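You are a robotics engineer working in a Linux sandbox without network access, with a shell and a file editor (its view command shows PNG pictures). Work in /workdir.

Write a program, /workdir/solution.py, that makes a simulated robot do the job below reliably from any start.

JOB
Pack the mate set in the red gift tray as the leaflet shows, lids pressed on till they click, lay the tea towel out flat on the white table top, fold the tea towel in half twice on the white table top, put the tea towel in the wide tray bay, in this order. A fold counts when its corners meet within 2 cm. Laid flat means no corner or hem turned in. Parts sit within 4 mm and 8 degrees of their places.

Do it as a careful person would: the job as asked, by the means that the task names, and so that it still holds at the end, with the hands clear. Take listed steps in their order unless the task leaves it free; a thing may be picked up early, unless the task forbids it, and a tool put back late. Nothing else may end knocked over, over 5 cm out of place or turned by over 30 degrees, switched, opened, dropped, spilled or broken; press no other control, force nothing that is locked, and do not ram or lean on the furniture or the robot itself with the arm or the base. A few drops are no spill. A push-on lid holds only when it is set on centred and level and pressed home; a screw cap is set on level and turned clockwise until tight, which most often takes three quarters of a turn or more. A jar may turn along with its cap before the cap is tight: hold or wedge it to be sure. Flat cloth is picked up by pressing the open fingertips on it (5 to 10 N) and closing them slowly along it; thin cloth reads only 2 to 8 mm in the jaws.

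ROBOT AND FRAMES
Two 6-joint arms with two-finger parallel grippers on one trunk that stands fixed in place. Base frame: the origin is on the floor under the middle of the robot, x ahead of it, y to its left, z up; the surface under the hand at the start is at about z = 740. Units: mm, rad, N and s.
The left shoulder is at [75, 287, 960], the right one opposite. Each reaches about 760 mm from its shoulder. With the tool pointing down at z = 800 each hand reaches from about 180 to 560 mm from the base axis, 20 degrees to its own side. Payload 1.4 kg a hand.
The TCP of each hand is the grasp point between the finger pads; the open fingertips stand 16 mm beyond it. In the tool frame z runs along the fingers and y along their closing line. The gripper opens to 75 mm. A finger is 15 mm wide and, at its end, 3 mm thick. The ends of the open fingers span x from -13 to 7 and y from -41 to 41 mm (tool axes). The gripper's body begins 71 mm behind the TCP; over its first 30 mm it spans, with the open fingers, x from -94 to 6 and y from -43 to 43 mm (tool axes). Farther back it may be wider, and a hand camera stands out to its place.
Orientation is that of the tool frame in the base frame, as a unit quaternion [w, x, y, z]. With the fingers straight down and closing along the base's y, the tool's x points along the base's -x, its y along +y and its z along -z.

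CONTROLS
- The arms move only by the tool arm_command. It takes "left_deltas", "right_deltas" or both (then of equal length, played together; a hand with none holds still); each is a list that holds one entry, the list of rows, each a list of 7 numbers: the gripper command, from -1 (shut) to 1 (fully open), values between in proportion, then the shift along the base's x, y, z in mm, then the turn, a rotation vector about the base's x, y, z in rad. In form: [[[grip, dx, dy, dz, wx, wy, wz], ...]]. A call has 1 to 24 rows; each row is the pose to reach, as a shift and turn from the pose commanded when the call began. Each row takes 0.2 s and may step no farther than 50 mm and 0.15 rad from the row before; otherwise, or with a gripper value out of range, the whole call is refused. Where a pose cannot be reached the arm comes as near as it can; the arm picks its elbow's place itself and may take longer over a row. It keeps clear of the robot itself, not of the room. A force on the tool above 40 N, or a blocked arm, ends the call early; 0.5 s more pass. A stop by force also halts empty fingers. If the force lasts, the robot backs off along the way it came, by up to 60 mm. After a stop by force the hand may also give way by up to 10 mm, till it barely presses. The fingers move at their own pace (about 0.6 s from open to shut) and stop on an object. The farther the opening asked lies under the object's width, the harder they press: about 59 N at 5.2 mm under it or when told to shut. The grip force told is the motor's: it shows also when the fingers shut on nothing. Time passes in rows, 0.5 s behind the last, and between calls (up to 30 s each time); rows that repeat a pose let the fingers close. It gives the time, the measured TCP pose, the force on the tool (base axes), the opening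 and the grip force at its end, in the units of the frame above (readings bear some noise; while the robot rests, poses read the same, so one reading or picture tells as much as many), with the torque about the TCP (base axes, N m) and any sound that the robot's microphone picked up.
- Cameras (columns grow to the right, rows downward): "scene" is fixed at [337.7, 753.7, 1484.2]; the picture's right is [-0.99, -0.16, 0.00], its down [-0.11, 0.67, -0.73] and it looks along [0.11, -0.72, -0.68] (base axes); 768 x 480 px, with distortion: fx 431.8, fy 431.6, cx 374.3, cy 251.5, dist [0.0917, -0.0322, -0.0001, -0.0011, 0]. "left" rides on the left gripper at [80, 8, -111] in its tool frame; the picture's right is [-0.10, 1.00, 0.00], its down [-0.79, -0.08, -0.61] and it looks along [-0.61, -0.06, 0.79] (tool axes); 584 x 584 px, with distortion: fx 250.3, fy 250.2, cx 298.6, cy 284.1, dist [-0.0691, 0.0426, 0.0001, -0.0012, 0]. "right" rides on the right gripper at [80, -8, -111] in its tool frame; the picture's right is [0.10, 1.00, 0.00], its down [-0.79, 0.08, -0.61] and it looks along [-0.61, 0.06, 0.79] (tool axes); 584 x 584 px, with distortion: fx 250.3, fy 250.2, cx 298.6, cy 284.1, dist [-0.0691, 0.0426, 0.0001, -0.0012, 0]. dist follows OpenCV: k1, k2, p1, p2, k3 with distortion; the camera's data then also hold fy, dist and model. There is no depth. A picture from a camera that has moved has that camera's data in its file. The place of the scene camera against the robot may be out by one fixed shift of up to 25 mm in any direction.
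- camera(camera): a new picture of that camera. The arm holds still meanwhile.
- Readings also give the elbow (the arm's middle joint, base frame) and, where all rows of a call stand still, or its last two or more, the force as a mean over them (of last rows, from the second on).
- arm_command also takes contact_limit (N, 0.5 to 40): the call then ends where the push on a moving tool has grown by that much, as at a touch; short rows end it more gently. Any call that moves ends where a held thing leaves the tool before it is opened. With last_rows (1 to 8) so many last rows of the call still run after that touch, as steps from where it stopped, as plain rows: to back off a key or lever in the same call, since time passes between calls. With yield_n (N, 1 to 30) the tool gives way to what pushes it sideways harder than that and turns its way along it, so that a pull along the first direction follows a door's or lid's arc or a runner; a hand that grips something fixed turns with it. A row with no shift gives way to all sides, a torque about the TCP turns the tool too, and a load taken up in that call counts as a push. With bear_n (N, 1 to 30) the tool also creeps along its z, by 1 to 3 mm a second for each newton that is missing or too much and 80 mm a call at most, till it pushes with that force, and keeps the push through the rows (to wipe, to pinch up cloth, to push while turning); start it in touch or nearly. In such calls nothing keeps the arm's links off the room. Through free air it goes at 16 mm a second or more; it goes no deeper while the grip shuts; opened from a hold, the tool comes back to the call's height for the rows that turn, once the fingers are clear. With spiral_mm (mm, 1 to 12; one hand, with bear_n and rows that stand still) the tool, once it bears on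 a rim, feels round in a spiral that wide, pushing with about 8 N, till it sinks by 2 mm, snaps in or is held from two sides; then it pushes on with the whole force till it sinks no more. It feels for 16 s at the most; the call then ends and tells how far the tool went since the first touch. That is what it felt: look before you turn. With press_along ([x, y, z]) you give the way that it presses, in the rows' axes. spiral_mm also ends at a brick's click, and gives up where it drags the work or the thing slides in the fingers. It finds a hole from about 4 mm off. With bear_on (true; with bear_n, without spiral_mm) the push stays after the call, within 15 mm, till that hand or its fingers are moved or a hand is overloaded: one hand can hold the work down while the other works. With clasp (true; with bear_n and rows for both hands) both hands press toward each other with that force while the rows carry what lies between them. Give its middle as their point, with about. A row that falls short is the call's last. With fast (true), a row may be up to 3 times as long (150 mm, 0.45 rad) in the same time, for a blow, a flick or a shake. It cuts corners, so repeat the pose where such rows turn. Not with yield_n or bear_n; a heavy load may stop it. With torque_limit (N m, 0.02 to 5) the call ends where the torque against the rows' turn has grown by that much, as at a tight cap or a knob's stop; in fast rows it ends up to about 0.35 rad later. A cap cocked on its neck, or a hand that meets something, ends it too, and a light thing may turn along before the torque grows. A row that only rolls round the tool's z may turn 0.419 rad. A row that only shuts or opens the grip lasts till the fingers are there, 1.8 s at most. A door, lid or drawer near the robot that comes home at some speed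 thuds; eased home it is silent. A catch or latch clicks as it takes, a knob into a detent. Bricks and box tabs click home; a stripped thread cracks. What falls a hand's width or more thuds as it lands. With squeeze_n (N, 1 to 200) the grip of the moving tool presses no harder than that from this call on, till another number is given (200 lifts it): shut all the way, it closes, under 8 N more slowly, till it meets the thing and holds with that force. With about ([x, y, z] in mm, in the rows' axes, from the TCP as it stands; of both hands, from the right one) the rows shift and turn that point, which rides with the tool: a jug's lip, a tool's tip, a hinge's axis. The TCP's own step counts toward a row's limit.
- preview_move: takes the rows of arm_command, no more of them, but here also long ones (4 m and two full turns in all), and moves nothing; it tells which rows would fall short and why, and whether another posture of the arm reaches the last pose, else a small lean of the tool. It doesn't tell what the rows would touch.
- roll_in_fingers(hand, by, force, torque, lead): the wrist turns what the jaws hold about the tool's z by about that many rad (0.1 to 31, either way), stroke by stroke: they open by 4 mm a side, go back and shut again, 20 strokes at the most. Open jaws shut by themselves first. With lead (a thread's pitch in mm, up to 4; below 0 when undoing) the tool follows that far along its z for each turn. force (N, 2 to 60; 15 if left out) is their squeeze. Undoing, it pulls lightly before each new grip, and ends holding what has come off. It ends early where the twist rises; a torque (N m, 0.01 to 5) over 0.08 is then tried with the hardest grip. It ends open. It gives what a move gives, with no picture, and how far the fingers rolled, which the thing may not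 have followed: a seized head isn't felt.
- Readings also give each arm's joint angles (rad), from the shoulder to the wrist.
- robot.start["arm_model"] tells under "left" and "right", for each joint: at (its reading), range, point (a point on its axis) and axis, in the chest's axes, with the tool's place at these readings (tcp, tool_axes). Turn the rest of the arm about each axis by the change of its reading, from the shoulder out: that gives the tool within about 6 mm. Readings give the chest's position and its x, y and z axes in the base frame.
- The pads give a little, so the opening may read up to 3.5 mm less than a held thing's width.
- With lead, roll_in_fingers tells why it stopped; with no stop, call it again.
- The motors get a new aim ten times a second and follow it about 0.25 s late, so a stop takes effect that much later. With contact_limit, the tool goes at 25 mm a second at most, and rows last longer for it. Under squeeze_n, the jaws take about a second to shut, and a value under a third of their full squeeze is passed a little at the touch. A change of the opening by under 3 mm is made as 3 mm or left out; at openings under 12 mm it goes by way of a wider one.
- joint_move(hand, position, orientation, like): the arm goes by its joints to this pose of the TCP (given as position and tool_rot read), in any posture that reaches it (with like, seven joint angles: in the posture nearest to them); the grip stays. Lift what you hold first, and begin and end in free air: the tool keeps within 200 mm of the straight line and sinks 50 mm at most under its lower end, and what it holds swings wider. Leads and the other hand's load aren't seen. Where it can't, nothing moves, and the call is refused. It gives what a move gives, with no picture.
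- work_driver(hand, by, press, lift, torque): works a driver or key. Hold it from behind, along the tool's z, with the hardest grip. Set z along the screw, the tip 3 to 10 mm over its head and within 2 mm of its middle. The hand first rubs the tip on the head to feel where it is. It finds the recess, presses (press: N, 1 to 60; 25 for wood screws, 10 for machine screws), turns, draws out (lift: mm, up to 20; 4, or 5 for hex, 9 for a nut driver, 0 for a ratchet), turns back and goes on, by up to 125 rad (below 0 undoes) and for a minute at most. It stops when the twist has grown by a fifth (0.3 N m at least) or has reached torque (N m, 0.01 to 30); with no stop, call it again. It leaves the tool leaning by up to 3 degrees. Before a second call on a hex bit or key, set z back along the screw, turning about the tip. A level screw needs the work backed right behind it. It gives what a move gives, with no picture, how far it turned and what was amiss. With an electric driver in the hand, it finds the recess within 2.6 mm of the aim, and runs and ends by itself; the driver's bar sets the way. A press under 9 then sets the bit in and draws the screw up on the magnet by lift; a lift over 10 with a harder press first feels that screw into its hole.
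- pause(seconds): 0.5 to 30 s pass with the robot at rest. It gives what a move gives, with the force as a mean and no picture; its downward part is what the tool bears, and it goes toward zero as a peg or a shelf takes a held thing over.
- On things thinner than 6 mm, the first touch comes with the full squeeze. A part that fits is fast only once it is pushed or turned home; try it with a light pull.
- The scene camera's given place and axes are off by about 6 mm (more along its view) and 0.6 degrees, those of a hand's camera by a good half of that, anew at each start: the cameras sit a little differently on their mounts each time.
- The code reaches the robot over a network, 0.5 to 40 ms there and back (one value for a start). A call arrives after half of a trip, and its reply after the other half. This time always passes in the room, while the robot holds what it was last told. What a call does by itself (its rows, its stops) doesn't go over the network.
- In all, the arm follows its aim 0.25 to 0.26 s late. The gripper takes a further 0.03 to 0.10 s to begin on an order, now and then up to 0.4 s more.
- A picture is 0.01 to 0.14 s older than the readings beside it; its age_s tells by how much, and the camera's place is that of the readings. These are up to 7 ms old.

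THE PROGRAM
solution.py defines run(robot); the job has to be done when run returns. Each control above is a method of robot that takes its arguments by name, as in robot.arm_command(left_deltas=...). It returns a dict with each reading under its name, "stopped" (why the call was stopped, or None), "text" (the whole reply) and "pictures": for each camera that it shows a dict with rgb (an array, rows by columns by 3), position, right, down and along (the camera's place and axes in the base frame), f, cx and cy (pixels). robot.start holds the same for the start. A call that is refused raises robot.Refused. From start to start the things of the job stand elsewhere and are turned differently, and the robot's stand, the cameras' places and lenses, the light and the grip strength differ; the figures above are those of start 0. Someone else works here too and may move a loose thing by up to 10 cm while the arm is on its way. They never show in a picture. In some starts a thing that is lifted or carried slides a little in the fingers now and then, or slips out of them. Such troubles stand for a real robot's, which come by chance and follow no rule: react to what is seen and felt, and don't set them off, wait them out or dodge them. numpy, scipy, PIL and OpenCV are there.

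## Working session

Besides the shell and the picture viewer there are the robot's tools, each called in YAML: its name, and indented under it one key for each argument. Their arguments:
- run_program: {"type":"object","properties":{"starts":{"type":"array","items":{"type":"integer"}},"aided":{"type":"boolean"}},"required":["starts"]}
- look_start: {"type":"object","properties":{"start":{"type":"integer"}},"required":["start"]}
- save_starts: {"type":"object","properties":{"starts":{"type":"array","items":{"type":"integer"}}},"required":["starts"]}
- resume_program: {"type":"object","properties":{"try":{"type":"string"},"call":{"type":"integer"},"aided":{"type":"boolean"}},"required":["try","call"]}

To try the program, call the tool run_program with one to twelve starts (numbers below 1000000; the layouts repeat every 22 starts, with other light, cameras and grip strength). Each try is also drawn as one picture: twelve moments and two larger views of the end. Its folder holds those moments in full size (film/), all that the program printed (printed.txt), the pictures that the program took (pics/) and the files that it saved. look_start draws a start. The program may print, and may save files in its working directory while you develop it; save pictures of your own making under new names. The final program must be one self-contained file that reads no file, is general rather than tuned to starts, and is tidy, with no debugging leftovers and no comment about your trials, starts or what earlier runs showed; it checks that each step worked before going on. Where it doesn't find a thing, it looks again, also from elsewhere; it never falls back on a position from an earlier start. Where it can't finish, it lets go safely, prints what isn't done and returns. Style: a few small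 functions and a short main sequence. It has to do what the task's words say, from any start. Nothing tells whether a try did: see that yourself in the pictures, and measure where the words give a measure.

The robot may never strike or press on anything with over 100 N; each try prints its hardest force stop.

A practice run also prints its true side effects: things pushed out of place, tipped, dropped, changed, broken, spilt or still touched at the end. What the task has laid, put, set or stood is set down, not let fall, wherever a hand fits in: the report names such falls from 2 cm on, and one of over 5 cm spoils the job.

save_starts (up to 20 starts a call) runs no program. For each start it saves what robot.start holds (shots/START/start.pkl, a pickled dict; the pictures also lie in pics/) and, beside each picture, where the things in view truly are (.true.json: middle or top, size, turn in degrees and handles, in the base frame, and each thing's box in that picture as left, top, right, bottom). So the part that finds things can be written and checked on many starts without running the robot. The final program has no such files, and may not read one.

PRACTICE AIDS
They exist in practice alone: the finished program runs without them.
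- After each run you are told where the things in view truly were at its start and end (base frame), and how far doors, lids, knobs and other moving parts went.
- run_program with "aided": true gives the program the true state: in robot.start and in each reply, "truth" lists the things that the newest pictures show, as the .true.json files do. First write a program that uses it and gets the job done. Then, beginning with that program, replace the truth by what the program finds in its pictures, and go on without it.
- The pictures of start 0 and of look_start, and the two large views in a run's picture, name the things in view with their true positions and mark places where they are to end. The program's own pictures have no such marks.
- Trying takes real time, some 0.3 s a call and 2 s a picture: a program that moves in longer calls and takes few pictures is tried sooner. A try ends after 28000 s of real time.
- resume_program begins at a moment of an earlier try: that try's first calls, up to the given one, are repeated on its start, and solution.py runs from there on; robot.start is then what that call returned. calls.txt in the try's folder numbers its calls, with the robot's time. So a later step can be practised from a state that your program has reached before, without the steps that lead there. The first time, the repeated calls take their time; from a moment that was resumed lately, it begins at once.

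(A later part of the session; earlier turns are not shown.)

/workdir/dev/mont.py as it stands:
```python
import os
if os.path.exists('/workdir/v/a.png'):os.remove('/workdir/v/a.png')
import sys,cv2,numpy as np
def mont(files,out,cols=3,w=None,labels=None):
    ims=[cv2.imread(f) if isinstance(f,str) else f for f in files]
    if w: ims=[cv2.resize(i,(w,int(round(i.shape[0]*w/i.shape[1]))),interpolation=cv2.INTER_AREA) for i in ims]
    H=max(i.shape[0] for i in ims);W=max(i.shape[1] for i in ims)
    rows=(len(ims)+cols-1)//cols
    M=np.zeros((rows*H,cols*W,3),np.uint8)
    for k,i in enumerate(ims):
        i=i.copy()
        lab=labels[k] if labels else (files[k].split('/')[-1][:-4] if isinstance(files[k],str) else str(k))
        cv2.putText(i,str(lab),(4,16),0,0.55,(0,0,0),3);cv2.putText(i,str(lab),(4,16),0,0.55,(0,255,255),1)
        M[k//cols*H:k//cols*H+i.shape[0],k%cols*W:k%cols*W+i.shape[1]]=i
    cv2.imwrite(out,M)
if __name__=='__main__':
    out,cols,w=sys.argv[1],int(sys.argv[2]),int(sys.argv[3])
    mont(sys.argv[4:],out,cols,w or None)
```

```bash
cd /workdir; cat src/fold.py; cat src/debug.py src/exp.py src/x16.py
```

```text
# ---------------------------------------------------------------- folding the towel

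HALF = TOWEL / 2


def along_hem(first, second):
    """The pose of a corner, turned so that its long edge points at the other corner."""
    swing = heading(second[0] - first[0]) - heading(first[1][:, 0])
    return first[0], about(2, np.radians(swing)) @ first[1]


def crease_poses(tilts, span, middle, yaw):
    """Poses of the hands at both ends of a crease. They lean along it by their tilts, and about it as reach demands."""
    poses = {}
    for arm, tilt in tilts.items():
        point, frame = middle + arm.side * span / 2 * toward(yaw), facing(yaw, tilt)
        options = [tip_at(point, turn(toward(yaw) * np.radians(lean)) @ frame) for lean in sorted(range(-75, 76, 3), key=abs)]
        fits = (pose for pose in options if arm.reaches(*pose, 0.03) and off_base(pose) > 0)
        poses[arm] = next(fits, None) or tip_at(point, arm.leaned(options[0][0], frame))
    return poses


def carry(tilts, span, way, step):
    """Takes a crease along a way of (middle, yaw)."""
    poses = [crease_poses(tilts, span, *stop) for stop in way]
    return travel({arm: [pose[arm] for pose in poses] for arm in tilts}, step, 12)


def fold_way(start, start_yaw, end, yaw, size, drag):
    """The way up into the hang, and the way down onto the table with the crease leading. A size below 0 leads away."""
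    back, size = toward(yaw - 90) * np.sign(size), abs(size)
    down = [(at(end, TABLE + height) + distance * back, yaw) for distance, height in taut_way(size, drag)]
    top, middle = TABLE + size + 25, at([400, end[1]], 0)
    up = [(at(start + (middle - start) * share, TABLE + size * rise), start_yaw + (yaw - start_yaw) * share)
          for share, rise in ((0, 0.25), (0.15, 0.6), (0.5, 1.0))]
    return up + [(at(middle, top), yaw), (at(down[0][0], top), yaw), down[0]], down[1:]


def crease(bench, tilts, end, yaw, size, drag):
    """Lifts the pinched towel and draws it down doubled."""
    ends = {arm: tips(arm) for arm in tilts}
    across = ends[bench.left] - ends[bench.right]
    up, down = fold_way(sum(ends.values()) / 2, heading(across), end, yaw, size, drag)
    carry(tilts, length(across) - 2, up + up[-1:] * 2, 20)
    scene('fold hang')  #D
    carry(tilts, length(across) - 2, down, 15)
    scene('fold laid')  #D
    fingers({arm: 46 for arm in tilts})
    lead = 14 * toward(yaw + 90) * np.sign(size)
    travel({arm: [(arm.point + lead + z * UP, arm.frame) for z in (15, 60)] for arm in tilts}, 15, 30)
    travel({arm: [(arm.point + 70 * arm.side * toward(yaw) + 60 * UP, arm.frame)] for arm in tilts}, 30, 30)


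def aim(bench, arm, corner, spot, yaw, height=CLOTH):
    """A corner's pose after a close look at the dots round a spot of the towel."""
    point = placed(corner, spot)
    TAG[0] = 'T fold aim'  #D
    return by_dots(look_down(bench, arm, point, pinch_pose(arm, point, yaw)[1]), corner, spot, height) or corner


def top_corner(bench, yaw, hand):
    """The open corner of the folded towel whose long edge heads this way. `hand` tells to which side the short edge goes."""
    TAG[0] = 'T fold overview'  #D
    corners, _ = overview(bench, stacked=True)
    say('RESULT', rel(), TRUTH['tea towel']['top_z'])  #D
    park(bench.left)
    for pose in corners:
        if pose[1][:, 0] @ toward(yaw) > 0.85 and pose[1][2, 2] * hand > 0:
            return pose
    raise Trouble("the folded towel shows no open corner")


def first_fold(bench, four):
    """Lifts the towel by the middles of its short edges and draws it down doubled, aslant. Returns its near right corner."""
    left, right = bench.left, bench.right
    park(left)
    spots = {}
    for arm, two, inset in ((right, four[:2], 95), (left, four[1::-1], 45)):
        corner = aim(bench, arm, along_hem(*two), [inset, HALF[1], 0], 90)
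        spots[arm] = pinch_pose(arm, placed(corner, [15, HALF[1] + 2, 0]), 90 + wrap(heading(corner[1][:, 0]) - 90, 180))
    say('MID', [s[0] for s in spots.values()], corners().mean(0) + bench.d)  #D
    if not pinch(spots, 44):
        raise Trouble("the towel's middle could not be pinched")
    crease(bench, {left: 0, right: 0}, at([385, max(150, bench.tray_edge + 275)], 0) + 86 * toward(20), 110, -HALF[1], 35)
    return top_corner(bench, 110, -1)


def second_fold(bench, corner):
    """Lifts the strip by both ends of its middle line, turns it and draws it down doubled. Returns its top corner."""
    left, right, span = bench.left, bench.right, 134
    spot = [HALF[0], HALF[1] / 2, 0]
    corner = aim(bench, right, corner, spot, 20, CLOTH + 4)
    middle, yaw = placed(corner, spot), heading(corner[1][:, 1])
    lean = np.clip(24 + 0.3 * (middle[0] - 375), 16, 34)
    tilts = {left: lean - 42, right: lean}
    poses = crease_poses(tilts, span, middle + 45 * UP, yaw)
    travel({left: [(poses[left][0] + [0, 140, z], poses[left][1]) for z in (60, 0)],
            right: [(poses[right][0] + [20, -20, 50], poses[right][1]), poses[right]]}, 40, 20)
    before = corners()  #D
    held = pinch({arm: (middle + arm.side * span / 2 * toward(yaw), facing(yaw, tilt)) for arm, tilt in tilts.items()}, *V['pinch2'], above=45)
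    TAG[0] = 'T pinched'; View(right); View(left); say('MID2', middle, yaw, right.opening, left.opening, (corners() - before)[:, :2].tolist())  #D
    if not held:
        raise Trouble("the strip's middle could not be pinched")
    crease(bench, tilts, np.array([310, 110, 0]), 85, HALF[0], 25)
    return top_corner(bench, 175, -1)


def scoop(bench, corner):
    """Slides one finger under the crease of the folded towel and grips it. Tells whether that worked."""
    arm, lean = bench.right, np.radians(30)
    corner = aim(bench, arm, corner, [HALF[0] - 70, HALF[1] / 2, 0], 85, CLOTH + 8)
    inward = -corner[1][:, 0]
    frame = turn(np.cross(inward, UP) * lean) @ facing(heading(inward) + 90)
    low = tip_at(placed(corner, [HALF[0] - 20, HALF[1] / 2, 0]), frame)[0] + (22 * np.sin(lean) + 1) * UP

    def rows(way):
        return {arm: [(low + ahead * inward + z * UP, frame) for ahead, z in way]}

    arm.gap = 44
    travel(rows([(-20, 70), (-25, 12)]), 30, 4)
    play(rows([(-25, 3), (-22, 0), (-15, 0), (-5, 0), (5, 0), (12, 0), (12, 0)]), pushes=[0, 1, 1, 1, 1, 1, 1])
    TAG[0] = 'T scooped'; View(arm)  #D
    gaps = np.r_[np.linspace(40, 12, 6), [0] * 5]
    play(rows([(12 - shut * np.cos(lean) / 4, -shut * np.sin(lean) * 0.4) for shut in 44 - np.maximum(gaps, 12)]), {arm: gaps})
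    fingers({arm: 0})
    say('MID3', arm.opening, arm.grip); View(arm); say('RESULT pinched', rel())  #D
    return has_cloth(arm)


def lay_in_bay(bench):
    """Lifts the folded towel by its crease and draws it down into the bay."""
    arm, bay = bench.right, placed(bench.tray, BAY)
    start, upright = tips(arm), {arm: facing(90)}
    sweep({arm: [start + [25, 0, 60]]}, {arm: arm.frame}, 20)
    sweep({arm: [start + [120, 0, 200], start + [130, -20, 275]]}, upright, 20)
    way = [[bay[0] + 112 - distance, bay[1], TABLE + 8 + height] for distance, height in taut_way(215, 20)]
    sweep({arm: [[380, bay[1] + 60, 1030], at(way[0], 1030), way[0], way[0]]}, upright, 20)
    scene('bay hang'); say('RESULT bayhang', rel())  #D
    sweep({arm: way[1:4]}, upright, 15)
    sweep({arm: way[4:]}, {arm: about(1, np.radians(20)) @ upright[arm]}, 15)
    fingers({arm: 36})
    release([arm], 36)
    TAG[0] = 'T bay'; look_down(bench, arm, bay, facing(0), 230); say('RESULT bay', rel(), TRUTH['tea towel']['top_z'], corners().mean(0) + bench.d - bay)  #D


import pickle, time, traceback
np.set_printoptions(precision=1, suppress=True, linewidth=200)
LOG = open("log.txt", "w")
PICS = []
FITS = []
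SCORE = [0, 0]
TRUTH = {}
T0 = time.time()
def say(*a):
    print(*a, file=LOG, flush=True)
def note(reply, rows, first, options):
    for arm, poses in rows.items():
        p, R = poses[min(first + 23, len(poses) - 1)]
        say(f"  t{reply['time_s']:.1f} r{time.time()-T0:.0f} {arm.name[0]} n{len(poses)}", p, 'e', arm.point - p, np.degrees(turn_vector(arm.frame @ R.T)), 'F', arm.force, 'op', arm.opening, options or '', reply['stopped'] or '')
    extra = [l for l in reply['text'].split('\n') if not l.startswith(('left_', 'right_', 'chest', 'time_s')) and 'joints allow' not in l]
    extra = [l[:110] for l in extra if 'stops so far' not in l]
    if extra: say('    >>', extra)
TAG = ['']
def keep(reply, name, arm=None, tag=''):
    tag = tag or TAG[0]; del FITS[:]
    p = reply['pictures'][name]
    for t in reply.get('truth') or []: TRUTH[t['name']] = t
    PICS.append(dict(cam=name, tag=tag, taken=reply.get('taken'), pic={k: (cv2.imencode('.png', np.array(p[k]))[1] if k == 'rgb' else p[k]) for k in p.keys()}, truth=reply.get('truth'),
        arm=arm and {k: v for k, v in arm.__dict__.items() if k != 'robot'}))
    t = TRUTH.get('tea towel')
    say('PIC', len(PICS) - 1, name, tag, *((np.array(t['own_corners']).astype(int).tolist(), t['lies_open'], t['top_z']) if t and (tag.startswith('T') or name == 'scene') else ()))
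def shot(robot, name, arm=None, tag='T'):
    keep(robot.camera(camera=name), name, arm, tag)
def corners():
    return np.array(TRUTH['tea towel']['own_corners'])
def run(robot):
    ROBOT.append(robot)
    try:
        main(robot)
    except Exception:
        say(traceback.format_exc()); print(traceback.format_exc()[-150:])
    pickle.dump(PICS, open('log.pkl', 'wb'))
NAMES = {("tin", "green"): "green yerba tin", ("tin", "pink"): "pink sugar tin", ("tin", "orange"): "orange coffee tin", ("cup", "cup"): "wooden mate cup",
         ("lid", "green"): "green tin lid", ("lid", "pink"): "pink tin lid", ("lid", "orange"): "orange tin lid", "straw": "steel drinking straw"}
def true_miss(key):
    if NAMES[key] not in TRUTH: return ''
    t, tr = TRUTH[NAMES[key]], TRUTH['red gift tray']
    P = at(tr['centre'], 740), about(2, np.radians(wrap(tr['yaw'], 90)))
    goal = STRAW_SEAT[0] if key == 'straw' else at(RINGS[key[1]], SEAT_HEIGHTS[key[0]] + HEIGHTS[key[0]] / 2)
    return f"TRUE {placed(P, goal) - t['centre']} tilt {t['tilt']} tray {tr['centre'][:2]} {tr['yaw']}"
SCENES = np.array([[338, 754, 1484], [236, 1400, 1979], [-519, 797, 2226], [156, -425, 1776], [208, -835, 1928], [-326, 812, 2268], [331, 1068, 1771], [42, -158, 2112], [104, 756, 1421], [116, 385, 1684], [344, 506, 1565], [246, 730, 1453], [-216, 669, 1892], [68, 250, 2211], [-287, 766, 2322], [-362, -1708, 2275], [163, 761, 1502], [169, -710, 1705], [14, 1080, 1592], [42, -868, 2013], [-100, -1410, 1892], [262, -1164, 1674], [230, 790, 1944], [-216, 1721, 2261], [68, 263, 1856], [169, -256, 1815], [301, -577, 1696], [211, -574, 1701], [310, 1028, 1818], [230, -591, 1612], [183, -901, 1413], [209, 607, 1507], [78, 858, 1632], [-60, 1000, 2182], [78, -877, 1955], [-503, 854, 2146], [-17, 392, 1730], [175, 710, 1536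], [-796, -2533, 1814], [73, 913, 1107]])
ROBOT = []
def start_no():
    return int(length(SCENES - ROBOT[0].start['pictures']['scene']['position']).argmin())
def scene(tag):
    shot(ROBOT[0], 'scene', None, tag)
def hide_board(view):
    for n in ('green tin lid', 'green yerba tin'):
        if n in TRUTH: view.hide(np.vstack([circle(TRUTH[n]['centre'] + np.array([0, 0, z]), 55) for z in ((-10, 15) if 'lid' in n else (-45, 45))]))

class Desk: pass
V = dict(lays=4)
def fresh(robot):
    L, R = Arm(robot, 'left'), Arm(robot, 'right')
    TAG[0] = 'cal'; say('start', start_no())
    b = Desk(); b.left, b.right = L, R
    b.tray = calibrate(R)
    move(R, [330, -580, 1000], facing(-30, 10))
    calibrate(L, b.tray)
    b.d = b.tray[0] - at(TRUTH['red gift tray']['centre'], TABLE)
    b.tray_edge = b.tray[0][1] + 212
    b.right_edge = max(b.tray[0][1] + 212 + 50, -70)
    return b
def rel(): c = corners(); return (c - c.mean(0)).round().astype(int).tolist()
def corners_truth():
    c = corners(); return (pdist(c[:, :2]) - pdist([[0, 0], [465, 0], [465, 349], [0, 349]])).round(), c[:, 2], TRUTH['tea towel']['lies_open'], TRUTH['tea towel']['top_z']
def main(robot):
    b = fresh(robot); N = [0, 1, 2, 3, 4, 5, 6, 7, 8, 10, 11, 12].index(start_no())
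    V.update(plan=[("near", "over near", "far"), ("over far", "far")][N % 2], beside=[36, 36, 55, 55][N % 4], lays=4, pinch2=[(72, 16), (72, 16), (62, 12), (62, 12)][N % 4]); say('variant', V)
    four = spread(b)
    c = second_fold(b, first_fold(b, four))
    if scoop(b, c): lay_in_bay(b)
```

```bash
cd /workdir; cat dev/top.py dev/show.py dev/lg.sh; ls runs | tail -30
```

```text
"""top.py cols run[:first-last] ... : each overview rectified to one top view (x up, y left), with the following pinches"""
from c1 import *
import re
S=load('core','vision','tray','towel')
def rect(vs,sc=2.2,y0=520,y1=-200,x0=660,x1=130):
    xs,ys=np.arange(x0,x1,-sc),np.arange(y0,y1,-sc);g=np.stack([*np.meshgrid(xs,ys,indexing='ij'),np.full((len(xs),len(ys)),743.)],-1)
    out=np.full(g.shape,90,np.uint8);best=np.full(g.shape[:2],1e9)
    for v in vs:
        uv=v.project(g).astype(np.float32);ok=cv2.remap(v.free,uv[...,0],uv[...,1],cv2.INTER_NEAREST)>0;d=np.where(ok,S.length(g-v.eye[0]),2e9)
        im=cv2.remap(v.raw[...,::-1].copy(),uv[...,0],uv[...,1],cv2.INTER_LINEAR);out[d<best]=im[d<best];best=np.minimum(best,d)
    return out,lambda p:(int((y0-p[1])/sc),int((x0-p[0])/sc))
if __name__=='__main__':
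  ims=[];labs=[]
  for a in sys.argv[2:]:
    run,_,sel=a.partition(':');L=data(run);T=open(f'/workdir/runs/{run}/log.txt').read().split('\n');lo,hi=map(int,sel.split('-')) if sel else(0,999);i=0
    while i<len(L):
        if 'overview' not in L[i]['tag'] or not lo<=i<=hi:i+=1;continue
        j=i
        while j<len(L) and j<i+4 and L[j]['tag']==L[i]['tag']:j+=1
        im,px=rect([replay(S,e) for e in L[i:j]]);t=th(L[j-1],'tea towel')
        for c in(t['own_corners'] if t else[]):cv2.circle(im,px(c+L[i]['d']),2,(0,0,255),-1)
        k=next(k for k,l in enumerate(T) if l.startswith(f'PIC {j-1} '))
        for l in T[k+1:]:
            if 'overview' in l and l.startswith('PIC'):break
            if m:=re.match(r'take_end (\w+) (\w+) \[(.*)\] (\S+) (\S+) (\S+)',l):
                p=np.array(m[3].split(),float);u=S.toward(float(m[5])+90)*float(m[6])/2;cv2.line(im,px(p-u),px(p+u),(255,0,0) if m[1]=='left' else(200,0,200),2)
            if l.startswith('corners'):
                for c in re.findall(r'array\(\[(.*?)\]',l):cv2.circle(im,px(np.array(c.split(','),float)),5,(0,140,255),1)
        ims.append(im);labs.append(f"{run[9:]}:{i} {t and t['lies_open']}");i=j
  mont(ims,'../v/a.png',int(sys.argv[1]),None,labs)
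import sys,pickle,cv2,glob
from mont import mont
def pics(run):
    L=pickle.load(open(glob.glob(f'/workdir/runs/{run}')[0]+'/log.pkl','rb'))
    for e in L:e['pic']['rgb']=cv2.imdecode(e['pic']['rgb'],1)
    return L
if __name__=='__main__':
    cols,w=int(sys.argv[1]),int(sys.argv[2]);ims=[];labs=[]
    for a in sys.argv[3:]:
        run,_,sel=a.partition(':');L=pics(run)
        if sel in('scene','left','right'):I=[i for i,e in enumerate(L) if e['cam']==sel]
        elif sel.startswith('@'):I=[i for i,e in enumerate(L) if e['tag'].startswith(sel[1:])]
        elif '-' in sel[1:] and ',' not in sel:a,b=sel.split('-');I=range(int(a),min(int(b)+1,len(L)))
        elif sel:I=[int(s)%len(L) for s in sel.split(',')]
        else:I=range(len(L))
        for i in I:
            im=L[i]['pic']['rgb'][...,::-1]
            if L[i]['cam']!='scene':im=im[:400]
            ims.append(im);labs.append(f"{run.split('start')[-1]}:{i} {L[i]['cam'][0]} {L[i]['tag']}")
    mont(ims,'/workdir/v/a.png',cols,w,labs)
#!/bin/bash
# lg.sh run pattern : compact log view
for d in /workdir/runs/$1_start*; do echo "== ${d##*/}"; grep -E "$2" $d/log.txt | sed -E 's/array\(//g; s/\)//g; s/ +/ /g; s/\[ /[/g; s/PIC ([0-9]+) scene/#\1/; s/\], \[/|/g; s/, /,/g; s/take_end/te/; s/right/R/; s/left/L/; s/np.float64\(//g; s/ 74[0-9]\.[0-9]? ?\]/]/g' | tr '\n' ';' | sed 's/;#/\n#/g; s/;corners/\n  corners/g'; echo; done
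024_start0
024_start1
024_start10
024_start11
024_start12
024_start2
024_start3
024_start4
024_start5
024_start6
024_start7
024_start8
025_start8
026_start8
027_start8
028_start8
029_start0
030_start0
031_start0
031_start1
031_start10
031_start11
031_start12
031_start2
031_start3
031_start4
031_start5
031_start6
031_start7
031_start8
```

```bash
cd /workdir/dev; python3 top.py 5 031_start0 031_start2 031_start4 031_start6 031_start8 031_start11; ./lg.sh 031 "^stretch|^held|^take_end|lay|hang" | cut -c1-420 | head -120
```

```text
== 031_start0
variant {'lays': 4,'plan': ('near','over near','far','beside': 36,'pinch2': (72,16};te R False [443. 114.2] 0 80 42;held [(3.4,17.9];te L False [278.2 -133.1] 0 13 42;held [(0.0,44.8];te L False [281.4 -133.1] 0 14 42;held [(0.0,45.7];te L False [287.3 -133.1] 0 7 42;held [(0.0,44.8];te R False [312.5 -133.1] 0 36 42;held [(0.0,45.4];te R False [315.4 -133.1] 0 34 42;held [(0.0,45.0];te R False [322.5 -133.1] 0 34 42
== 031_start1
variant {'lays': 4,'plan': ('over far','far','beside': 36,'pinch2': (72,16};te R False [378. 181.6] 0 85 42;held [(3.3,53.2];te L False [300.8 -82.1] 0 -19 42;held [(2.2,52.8];stretch 270 274;stretch 290 285;stretch 310 301
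#18 hang [[435,150,898|477,-40,987|331,-47,1160|393,287,1134]] 0.17 1197.0
#19 lay over far [[293,150,741|399,-25,742|433,-10,815|470,271,749]] 0.36 815.0;te R False [431.9 -81.4] -11 -11 46;held [(8.4,25.5];te L False [527.8 262.9] -11 -11 46;held [(4.6,13.3];stretch 335 334;stretch 355 353;stretch 375 375;stretch 395 392;stretch 415 407;stretch 435 423
#26 hang [[353,249,949|407,-18,1079|361,7,1029|371,412,1138]] 0.18 1209.0
#27 lay far [[357,240,741|525,-29,744|437,16,742|533,410,743]] 0.37 806.0;te R False [555. -33.9] 0 0 46;held [(2.4,52.9];te L False [558.7 372.3] 0 0 46;held [(3.1,5.7];stretch 374 371;stretch 394 392;stretch 414 408;stretch 434 424
#34 hang [[385,228,907|389,-22,1086|341,19,1006|386,409,1144]] 0.2 1188.0
#35 lay far [[354,232,741|500,-42,745|408,16,743|549,403,746]] 0.39 786.0;te R False [554.1 -98.] -7 -7 46;held [(3.1,52.6];te L True [626. 314.5] 0 -46 40;held [(0.0,40.4];te L False [576.5 348.3] -7 -7 52;held [(2.6,52.4];stretch 422 423;stretch 442 440;stretch 462 460;stretch 482 476;stretch 502 490
#43 hang [[403,323,916|374,-28,1141|313,105,963|387,472,1142]] 0.24 1180.0
#44 lay far [[371,329,741|535,-28,748|358,105,743|551,468,743]] 0.44 782.0;
== 031_start10
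variant {'lays': 4,'plan': ('over far','far','beside': 36,'pinch2': (72,16};te R False [462.8 51.2] 0 73 42;held [(3.5,6.8];te L False [287.6 -134.7] 0 -28 42;held [(0.0,43.0];te L False [306.2 -134.7] 0 -24 42;held [(2.3,56.4];stretch 270 273;stretch 290 288;stretch 310 309;stretch 330 324;stretch 350 338
#19 hang [[434,361,874|436,-85,894|389,-55,1125|372,320,1120]] 0.19 1176.0
#20 lay over far [[280,357,741|271,-75,741|467,-52,756|442,318,761]] 0.63 802.0;te R False [465.9 -35.2] -4 -4 46;held [(3.4,6.4];te L False [473.4 326.] -4 -4 46;held [(7.6,21.7];stretch 336 337;stretch 356 356;stretch 376 370;stretch 396 375
#27 hang [[399,406,930|413,-51,897|370,-48,1143|358,355,1141]] 0.17 1183.0
#28 lay far [[388,382,741|348,-45,741|531,-49,741|524,351,752]] 0.6 787.0;te R False [546.7 -20.8] -2 -2 46;held [(3.1,18.8];te L False [560.9 346.8] -2 -2 46;held [(4.3,55.9];stretch 338 336;stretch 358 359;stretch 378 376;stretch 398 385
#35 hang [[388,392,956|387,-25,884|348,-47,1133|365,368,1149]] 0.17 1188.0
#36 lay far [[423,404,741|304,-20,741|503,-43,741|535,367,754]] 0.61 787.0;te R False [545.7 -21.] -5 -5 46;held [(8.0,23.0];te L False [557. 358.] -5 -5 46;held [(4.3,55.6];stretch 346 350;stretch 366 363;stretch 386 370
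#43 hang [[414,395,960|423,-33,905|334,-36,1131|370,350,1149]] 0.17 1191.0
#44 lay far [[414,383,741|344,-46,741|499,-40,751|533,348,754]] 0.56 789.0;
== 031_start11
variant {'lays': 4,'plan': ('near','over near','far','beside': 55,'pinch2': (62,12};te R False [369.4 160.2] 0 71 42;held [(3.7,57.1];te L False [274. -28.5] 0 -7 42;held [(2.3,10.7];stretch 271 272;stretch 291 290;stretch 311 309;stretch 331 329;stretch 351 341
#17 hang [[441,244,885|467,2,948|350,2,1150|396,361,1149]] 0.16 1191.0
#18 lay near [[527,219,744|411,-35,741|207,18,795|220,357,743]] 0.55 795.0;te R False [356.3 -42.4] -21 -21 46;held [(2.9,11.2];te L True [486.4 203.4] 0 -24 40;held [(8.1,35.2];stretch 270 267;stretch 290 291;stretch 310 299
#25 hang [[429,302,1153|402,42,1165|251,9,875|392,365,810]] 0.1 1169.0
#26 lay over near [[332,311,759|317,42,774|434,-23,741|574,312,758]] 0.61 795.0;te R False [453. 10.5] 1 1 46;held [(1.9,57.3];te L True [570. 324.5] 0 -8 40;held [(0.0,43.7];te L False [526.1 332.7] 1 1 52;held [(2.5,6.6];stretch 304 300;stretch 324 328;stretch 344 343;stretch 364 364;stretch 384 374
#34 hang [[362,468,909|415,29,809|363,25,1152|441,403,1143]] 0.16 1175.0
#35 lay far [[374,467,741|227,23,741|527,7,767|606,392,751]] 0.82 780.0;te R False [567.4 7.2] 0 0 46;held [(2.6,11.5];te L False [558.2 401.9] 0 0 46;held [(2.6,8.6];stretch 370 372;stretch 390 386;stretch 410 398
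#42 hang [[401,477,912|361,41,822|381,13,1128|425,429,1124]] 0.18 1165.0
#43 lay far [[370,485,741|238,47,741|549,1,741|594,411,741]] 0.81 772.0;
== 031_start12
variant {'lays': 4,'plan': ('over far','far','beside': 55,'pinch2': (62,12};te R False [468.3 90.] 0 74 42;held [(3.2,12.8];te L False [285.6 -133.3] 0 -8 42;held [(0.0,46.3];te L False [290.4 -133.3] 0 -5 42;held [(1.6,59.9];stretch 270 275;stretch 290 288;stretch 310 310;stretch 330 324;stretch 350 340
#19 hang [[403,190,851|429,-36,951|349,-54,1134|386,335,1122]] 0.21 1181.0
#20 lay over far [[213,195,743|361,-32,745|428,-55,786|458,332,743]] 0.47 803.0;te R False [462.4 -21.2] 5 5 46;held [(4.4,12.3];te L False [482. 287.5] 5 5 46;held [(4.4,16.8];stretch 280 280;stretch 300 300;stretch 320 312;stretch 340 324
#27 hang [[339,213,924|387,-34,1001|328,-50,1178|387,297,1153]] 0.15 1206.0
#28 lay far [[358,212,741|428,-68,744|501,-42,791|554,296,749]] 0.36 799.0;te R False [587.9 -87.] 6 6 46;held [(2.8,8.7];te L False [565.4 301.8] 6 6 46;held [(3.6,59.9];stretch 358 351;stretch 378 380;stretch 398 396;stretch 418 417;stretch 438 434;stretch 458 451;stretch 478 461
#35 hang [[329,365,922|356,-21,1026|352,22,1085|365,452,1138]] 0.18 1176.0
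#36 lay far [[340,370,741|423,23,749|479,35,746|528,444,741]] 0.44 792.0;te R False [564.2 2.2] 3 3 46;held [(3.6,15.1];te L False [548.1 422.3] 3 3 46;held [(4.0,12.1];stretch 392 388;stretch 412 408;stretch 432 423;stretch 452 433
#43 hang [[320,362,928|356,-61,1012|326,-13,1079|371,421,1140]] 0.2 1183.0
#44 lay far [[320,354,741|428,-66,749|440,-16,748|528,414,742]] 0.52 782.0;
== 031_start2
variant {'lays': 4,'plan': ('near','over near','far','beside': 55,'pinch2': (62,12};te R False [392.7 101.] 0 70 42;held [(4.4,13.0];te L False [259.6 -88.7] 0 -12 42;held [(1.6,52.9];stretch 277 278;stretch 297 296;stretch 317 316;stretch 337 336;stretch 357 351;stretch 377 364
#17 hang [[423,238,892|494,-54,1001|326,-35,1134|399,351,1164]] 0.21 1195.0
#18 lay near [[521,213,741|406,-21,744|177,-37,792|228,347,746]] 0.6 796.0;te R False [360.7 -45.] -29 -29 46;held [(2.4,53.4];te L False [498.5 202.] -29 -29 46;held [(1.6,53.0];stretch 309 305;stretch 329 329;stretch 349 350;stretch 369 369;stretch 389 385;stretch 409 394
#25 hang [[399,374,1150|388,-15,1147|291,-47,843|413,390,819]] 0.11 1168.0
#26 lay over near [[297,370,770|302,-15,777|458,-34,741|598,374,741]] 0.74 797.0;te R False [416.6 -41.8] -15 -15 46;held [(2.6,5.6];te L True [578.9 333.5] 0 -7 40;held [(0.0,41.0];te L True [562.3 339.7] 0 -3 45;held [(0.0,40.6];te L False [572.5 326.9] -15 -15 58;held [(2.2,52.7];stretch 372 375;stretch 392 388;stretch 412 402
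#35 hang [[346,345,854|399,-37,968|438,-9,1073|385,411,1158]] 0.22 1176.0
#36 lay far [[263,347,748|442,-62,741|546,-1,743|558,405,741]] 0.75 776.0;te R False [599. -17.] 4 4 46;held [(3.8,9.0];te L True [574.1 391.4] 0 17 40;held [(0.0,40.7];te L True [562.2 387.8] 0 17 45;held [(0.0,37.9];te L False [574. 377.6] 4 4 58;held [(2.2,52.8];stretch 367 370;stretch 387 385;stretch 407 396
#45 hang [[355,368,853|386,-75,937|361,-24,1105|402,396,1137]] 0.17 1179.0
#46 lay far [[268,364,747|382,-87,741|496,-14,758|556,401,741]] 0.69 779.0;
== 031_start3
variant {'lays': 4,'plan': ('over far','far','beside': 55,'pinch2': (62,12};te R False [387.1 66.4] 0 80 42;held [(2.2,49.9];te L False [230.2 -106.2] 0 9 42;held [(1.9,49.8];stretch 308 308;stretch 328 328;stretch 348 343;stretch 368 351
#18 hang [[438,380,883|431,-65,898|353,-38,1133|382,345,1125]] 0.14 1187.0
#19 lay over far [[274,390,741|302,-75,741|437,-39,781|460,351,763]] 0.65 800.0;te R True [530. -19.] 0 -2 40;held [(8.4,23.2];te L False [476.4 348.5] 0 0 46;held [(3.1,50.7];stretch 339 339;stretch 359 358;stretch 379 366
#26 hang [[446,433,812|361,154,741|325,258,744|367,348,1072]] 0.16 1105.0
#27 lay far [[345,373,741|310,209,741|180,315,746|522,337,757]] 0.31 784.0;
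== 031_start4
variant {'lays': 4,'plan': ('near','over near','far','beside': 36,'pinch2': (72,16};te R False [390.2 158.2] 0 68 42;held [(4.3,49.9];te L False [288. -31.3] 0 -8 42;held [(1.4,50.0];stretch 270 271;stretch 290 290;stretch 310 308;stretch 330 330;stretch 350 343;stretch 370 355
#17 hang [[415,213,897|455,16,960|359,-14,1129|377,363,1154]] 0.16 1192.0
#18 lay near [[530,237,741|409,-18,741|182,8,772|224,365,763]] 0.62 780.0;te R False [369.9 -25.7] -26 -26 46;held [(4.1,49.8];te L True [505.4 221.1] 0 -22 40;held [(0.2,0.0];te L True [492.6 237.6] 0 -16 45;held [(0.0,38.9];te L False [500.7 241.] -26 -26 58;held [(2.4,49.7];stretch 270 274;stretch 290 284;stretch 310 294
#27 hang [[420,311,1135|398,31,1158|304,70,855|354,344,840]] 0.15 1174.0
#28 lay over near [[313,331,762|309,32,771|482,38,751|516,305,747]] 0.48 801.0;te R False [430.3 34.9] -3 -3 46;held [(4.3,14.4];te L False [486. 314.6] -3 -3 46;held [(3.1,50.0];stretch 270 271;stretch 290 289;stretch 310 302;stretch 330 315
#35 hang [[294,264,853|375,-7,932|391,11,1170|401,305,1161]] 0.16 1182.0
#36 lay far [[240,300,743|398,-5,742|564,16,774|577,305,760]] 0.59 785.0;te R False [577.5 -6.6] 2 2 46;held [(3.4,15.9];te L False [565.1 307.7] 2 2 46;held [(2.9,11.5];stretch 285 287;stretch 305 303;stretch 325 320;stretch 345 330
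#43 hang [[327,330,853|351,-17,896|399,0,1140|398,322,1149]] 0.17 1169.0
#44 lay far [[271,334,743|310,-37,741|548,5,741|561,321,743]] 0.6 779.0;
== 031_start5
variant {'lays': 4,'plan': ('over far','far','beside': 36,'pinch2': (72,16};te R False [361.4 132.6] 0 81 42;held [(3.8,17.8];te L False [225.3 -82.4] 0 -4 42;held [(2.0,6.2];stretch 284 286;stretch 304 301;stretch 324 326;stretch 344 339;stretch 364 352
#17 hang [[387,197,838|482,-9,1002|350,-33,1137|378,344,1157]] 0.19 1208.0
#18 lay over far [[193,235,741|417,-4,741|438,-30,778|471,338,780]] 0.6 822.0;te R False [528.1 -49.9] 8 8 46;held [(4.0,10.3];te L False [469.2 333.1] 8 8 46;held [(3.2,5.5];stretch 364 365;stretch 384 383;stretch 404 401;stretch 424 415
#25 hang [[359,320,853|371,-54,976|323,21,1117|389,389,1147]] 0.22 1178.0
#26 lay far [[257,315,741|422,-57,741|474,24,767|556,388,743]] 0.68 782.0;te R False [532.6 -36.4] -3 -3 46;held [(3.0,50.3];te L False [563.6 382.6] -3 -3 46;held [(2.8,7.7];stretch 391 391;stretch 411 409;stretch 431 421
#33 hang [[355,321,852|390,-19,998|335,16,1104|389,401,1150]] 0.24 1179.0
#34 lay far [[275,331,741|454,-68,749|480,19,753|554,393,742]] 0.69 780.0;te R False [562.9 -24.5] -3 -3 46;held [(3.4,14.5];te L False [568.1 382.1] -3 -3 46;held [(2.8,12.7];stretch 380 381;stretch 400 397;stretch 420 412;stretch 440 427
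#41 hang [[354,310,860|381,-47,1017|314,-14,1152|391,408,1151]] 0.19 1181.0
#42 lay far [[365,322,745|483,-74,753|480,-21,761|558,403,748]] 0.55 787.0;
== 031_start6
variant {'lays': 4,'plan': ('near','over near','far','beside': 55,'pinch2': (62,12};te R False [458.5 154.] 0 72 42;held [(4.0,6.7];te L False [261. -78.1] 0 -10 42;held [(2.2,9.4];stretch 274 275;stretch 294 293;stretch 314 314;stretch 334 331;stretch 354 343
#18 hang [[425,208,883|392,-53,956|330,-45,1175|392,329,1156]] 0.19 1182.0
#19 lay near [[515,159,741|337,-127,771|197,-30,809|219,332,747]] 0.63 809.0;te R False [305.7 -90.6] -31 -31 46;held [(2.4,57.9];te L True [492.7 140.] 0 -31 40;held [(2.4,58.8];stretch 289 292;stretch 309 308;stretch 329 330;stretch 349 348;stretch 369 365;stretch 389 373
#26 hang [[396,346,1159|394,-47,1189|406,-69,857|338,369,847]] 0.16 1189.0
#27 lay over near [[302,336,769|326,-32,813|531,-93,744|552,375,741]] 0.78 813.0;te R False [472.7 -46.5] -9 -9 46;held [(2.6,9.7];te L True [546.6 345.2] 0 -5 40;held [(0.0,44.4];te L True [534.7 344.9] 0 -4 45;held [(0.0,44.7];te L False [538.9 326.4] -9 -9 58;held [(1.9,58.2];stretch 353 355;stretch 373 371;stretch 393 383
#36 hang [[325,392,875|354,-76,881|431,-53,1171|396,372,1138]] 0.25 1191.0
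#37 lay far [[240,387,743|270,-86,747|595,-56,761|552,380,741]] 0.91 776.0;te R True [603.4 -26.1] 0 9 40;held [(0.0,44.7];te R True [596.9 -16.6] 0 7 45;held [(2.1,57.3];te L True [590. 362.4] 0 0 40;held [(0.0,42.8];te L True [578.3 362.2] 0 0 45;held [(1.0,0.1];te L False [579.5 344.1] 2 2 58;held [(2.2,57.6];stretch 334 335;stretch 354 354;stretch 374 364
#47 hang [[354,384,857|355,-85,851|396,-23,1118|412,335,1153]] 0.18 1183.0
#48 lay far [[285,383,741|261,-84,741|552,-64,742|575,334,742]] 0.84 778.0;
== 031_start7
variant {'lays': 4,'plan': ('over far','far','beside': 55,'pinch2': (62,12};te R False [420.9 154.5] 0 67 42;held [(2.4,5.8];te L False [220.6 22.3] 0 12 42;held [(2.4,8.8];stretch 324 322;stretch 344 341;stretch 364 358;stretch 384 366
#18 hang [[403,414,828|361,-9,845|342,9,1154|374,403,1111]] 0.14 1170.0
#19 lay over far [[262,407,741|222,-11,741|430,7,797|438,374,744]] 0.68 800.0;te R False [472.3 32.2] 1 1 46;held [(3.0,14.7];te L False [435. 408.1] 1 1 46;held [(2.7,5.1];stretch 349 350;stretch 369 368;stretch 389 379
#26 hang [[294,402,935|381,2,884|328,3,1173|387,389,1153]] 0.17 1196.0
#27 lay far [[324,371,743|329,3,741|490,12,766|553,383,753]] 0.68 790.0;te R False [488.4 22.9] -8 -8 46;held [(2.4,9.2];te L False [571.6 377.1] -8 -8 46;held [(3.8,54.1];stretch 336 337;stretch 356 351;stretch 376 368;stretch 396 376
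#34 hang [[307,322,951|377,-33,968|395,12,1174|366,382,1162]] 0.27 1184.0
#35 lay far [[337,330,743|392,-30,741|553,0,764|538,379,771]] 0.62 794.0;te R False [611.3 28.8] 7 7 46;held [(3.2,53.9];te L False [575.6 391.3] 7 7 46;held [(3.8,53.6];stretch 332 333;stretch 352 350;stretch 372 361
#42 hang [[373,396,866|324,-14,907|349,3,1137|361,354,1139]] 0.12 1175.0
#43 lay far [[286,325,743|358,-45,741|511,-3,754|516,355,756]] 0.64 778.0;
== 031_start8
variant {'lays': 4,'plan': ('near','over near','far','beside': 36,'pinch2': (72,16};te R False [407.3 74.9] 0 80 42;held [(2.2,59.7];te L False [227. -66.4] 0 10 42;held [(1.3,60.1];stretch 331 333;stretch 351 350;stretch 371 371;stretch 391 382
#18 hang [[410,385,868|418,-70,893|355,-44,1133|407,386,1150]] 0.15 1178.0
#19 lay near [[558,388,741|524,-83,742|188,-46,773|247,375,741]] 0.95 776.0;te R True [505.6 -41.9] 0 -6 40;held [(0.0,46.0];te R True [492.7 -39.2] 0 -7 45;held [(2.2,60.1];te L True [555.7 337.1] 0 -8 40;held [(0.0,46.5];te L True [542.8 337.2] 0 -8 45;held [(0.0,46.1];te L False [529.8 325.8] -5 -5 58;held [(1.9,60.3];stretch 339 339;stretch 359 357;stretch 379 369
#29 hang [[433,346,1154|427,-33,1134|391,-55,820|368,391,877]] 0.17 1177.0
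#30 lay over near [[335,340,760|325,-24,749|578,-60,741|499,392,751]] 0.75 799.0;te R True [555.3 -22.6] 0 7 40;held [(1.6,60.1];te L True [500.4 372.7] 0 5 40;held [(0.0,45.9];te L True [485.7 370.4] 0 7 45;held [(0.0,0.0];te L False [492.6 353.4] 7 7 58;held [(2.2,60.3];stretch 345 348;stretch 365 362;stretch 385 366
#39 hang [[383,396,832|347,-51,833|400,-46,1151|410,347,1126]] 0.14 1167.0
#40 lay far [[233,407,741|230,-66,741|567,-46,741|561,356,751]] 0.93 763.0;te R False [538.5 -37.7] -5 -5 46;held [(2.6,7.5];te L True [575.6 350.8] 0 -8 40;held [(0.0,45.8];te L True [559.3 357.2] 0 -6 45;held [(0.0,46.1];te L False [559.2 337.3] -5 -5 58;held [(2.2,60.2];stretch 344 344;stretch 364 362;stretch 384 366
#49 hang [[401,383,846|366,-56,831|404,-26,1138|411,354,1133]] 0.15 1174.0
#50 lay far [[307,362,744|219,-63,741|560,-47,741|554,355,741]] 0.9 774.0;
```

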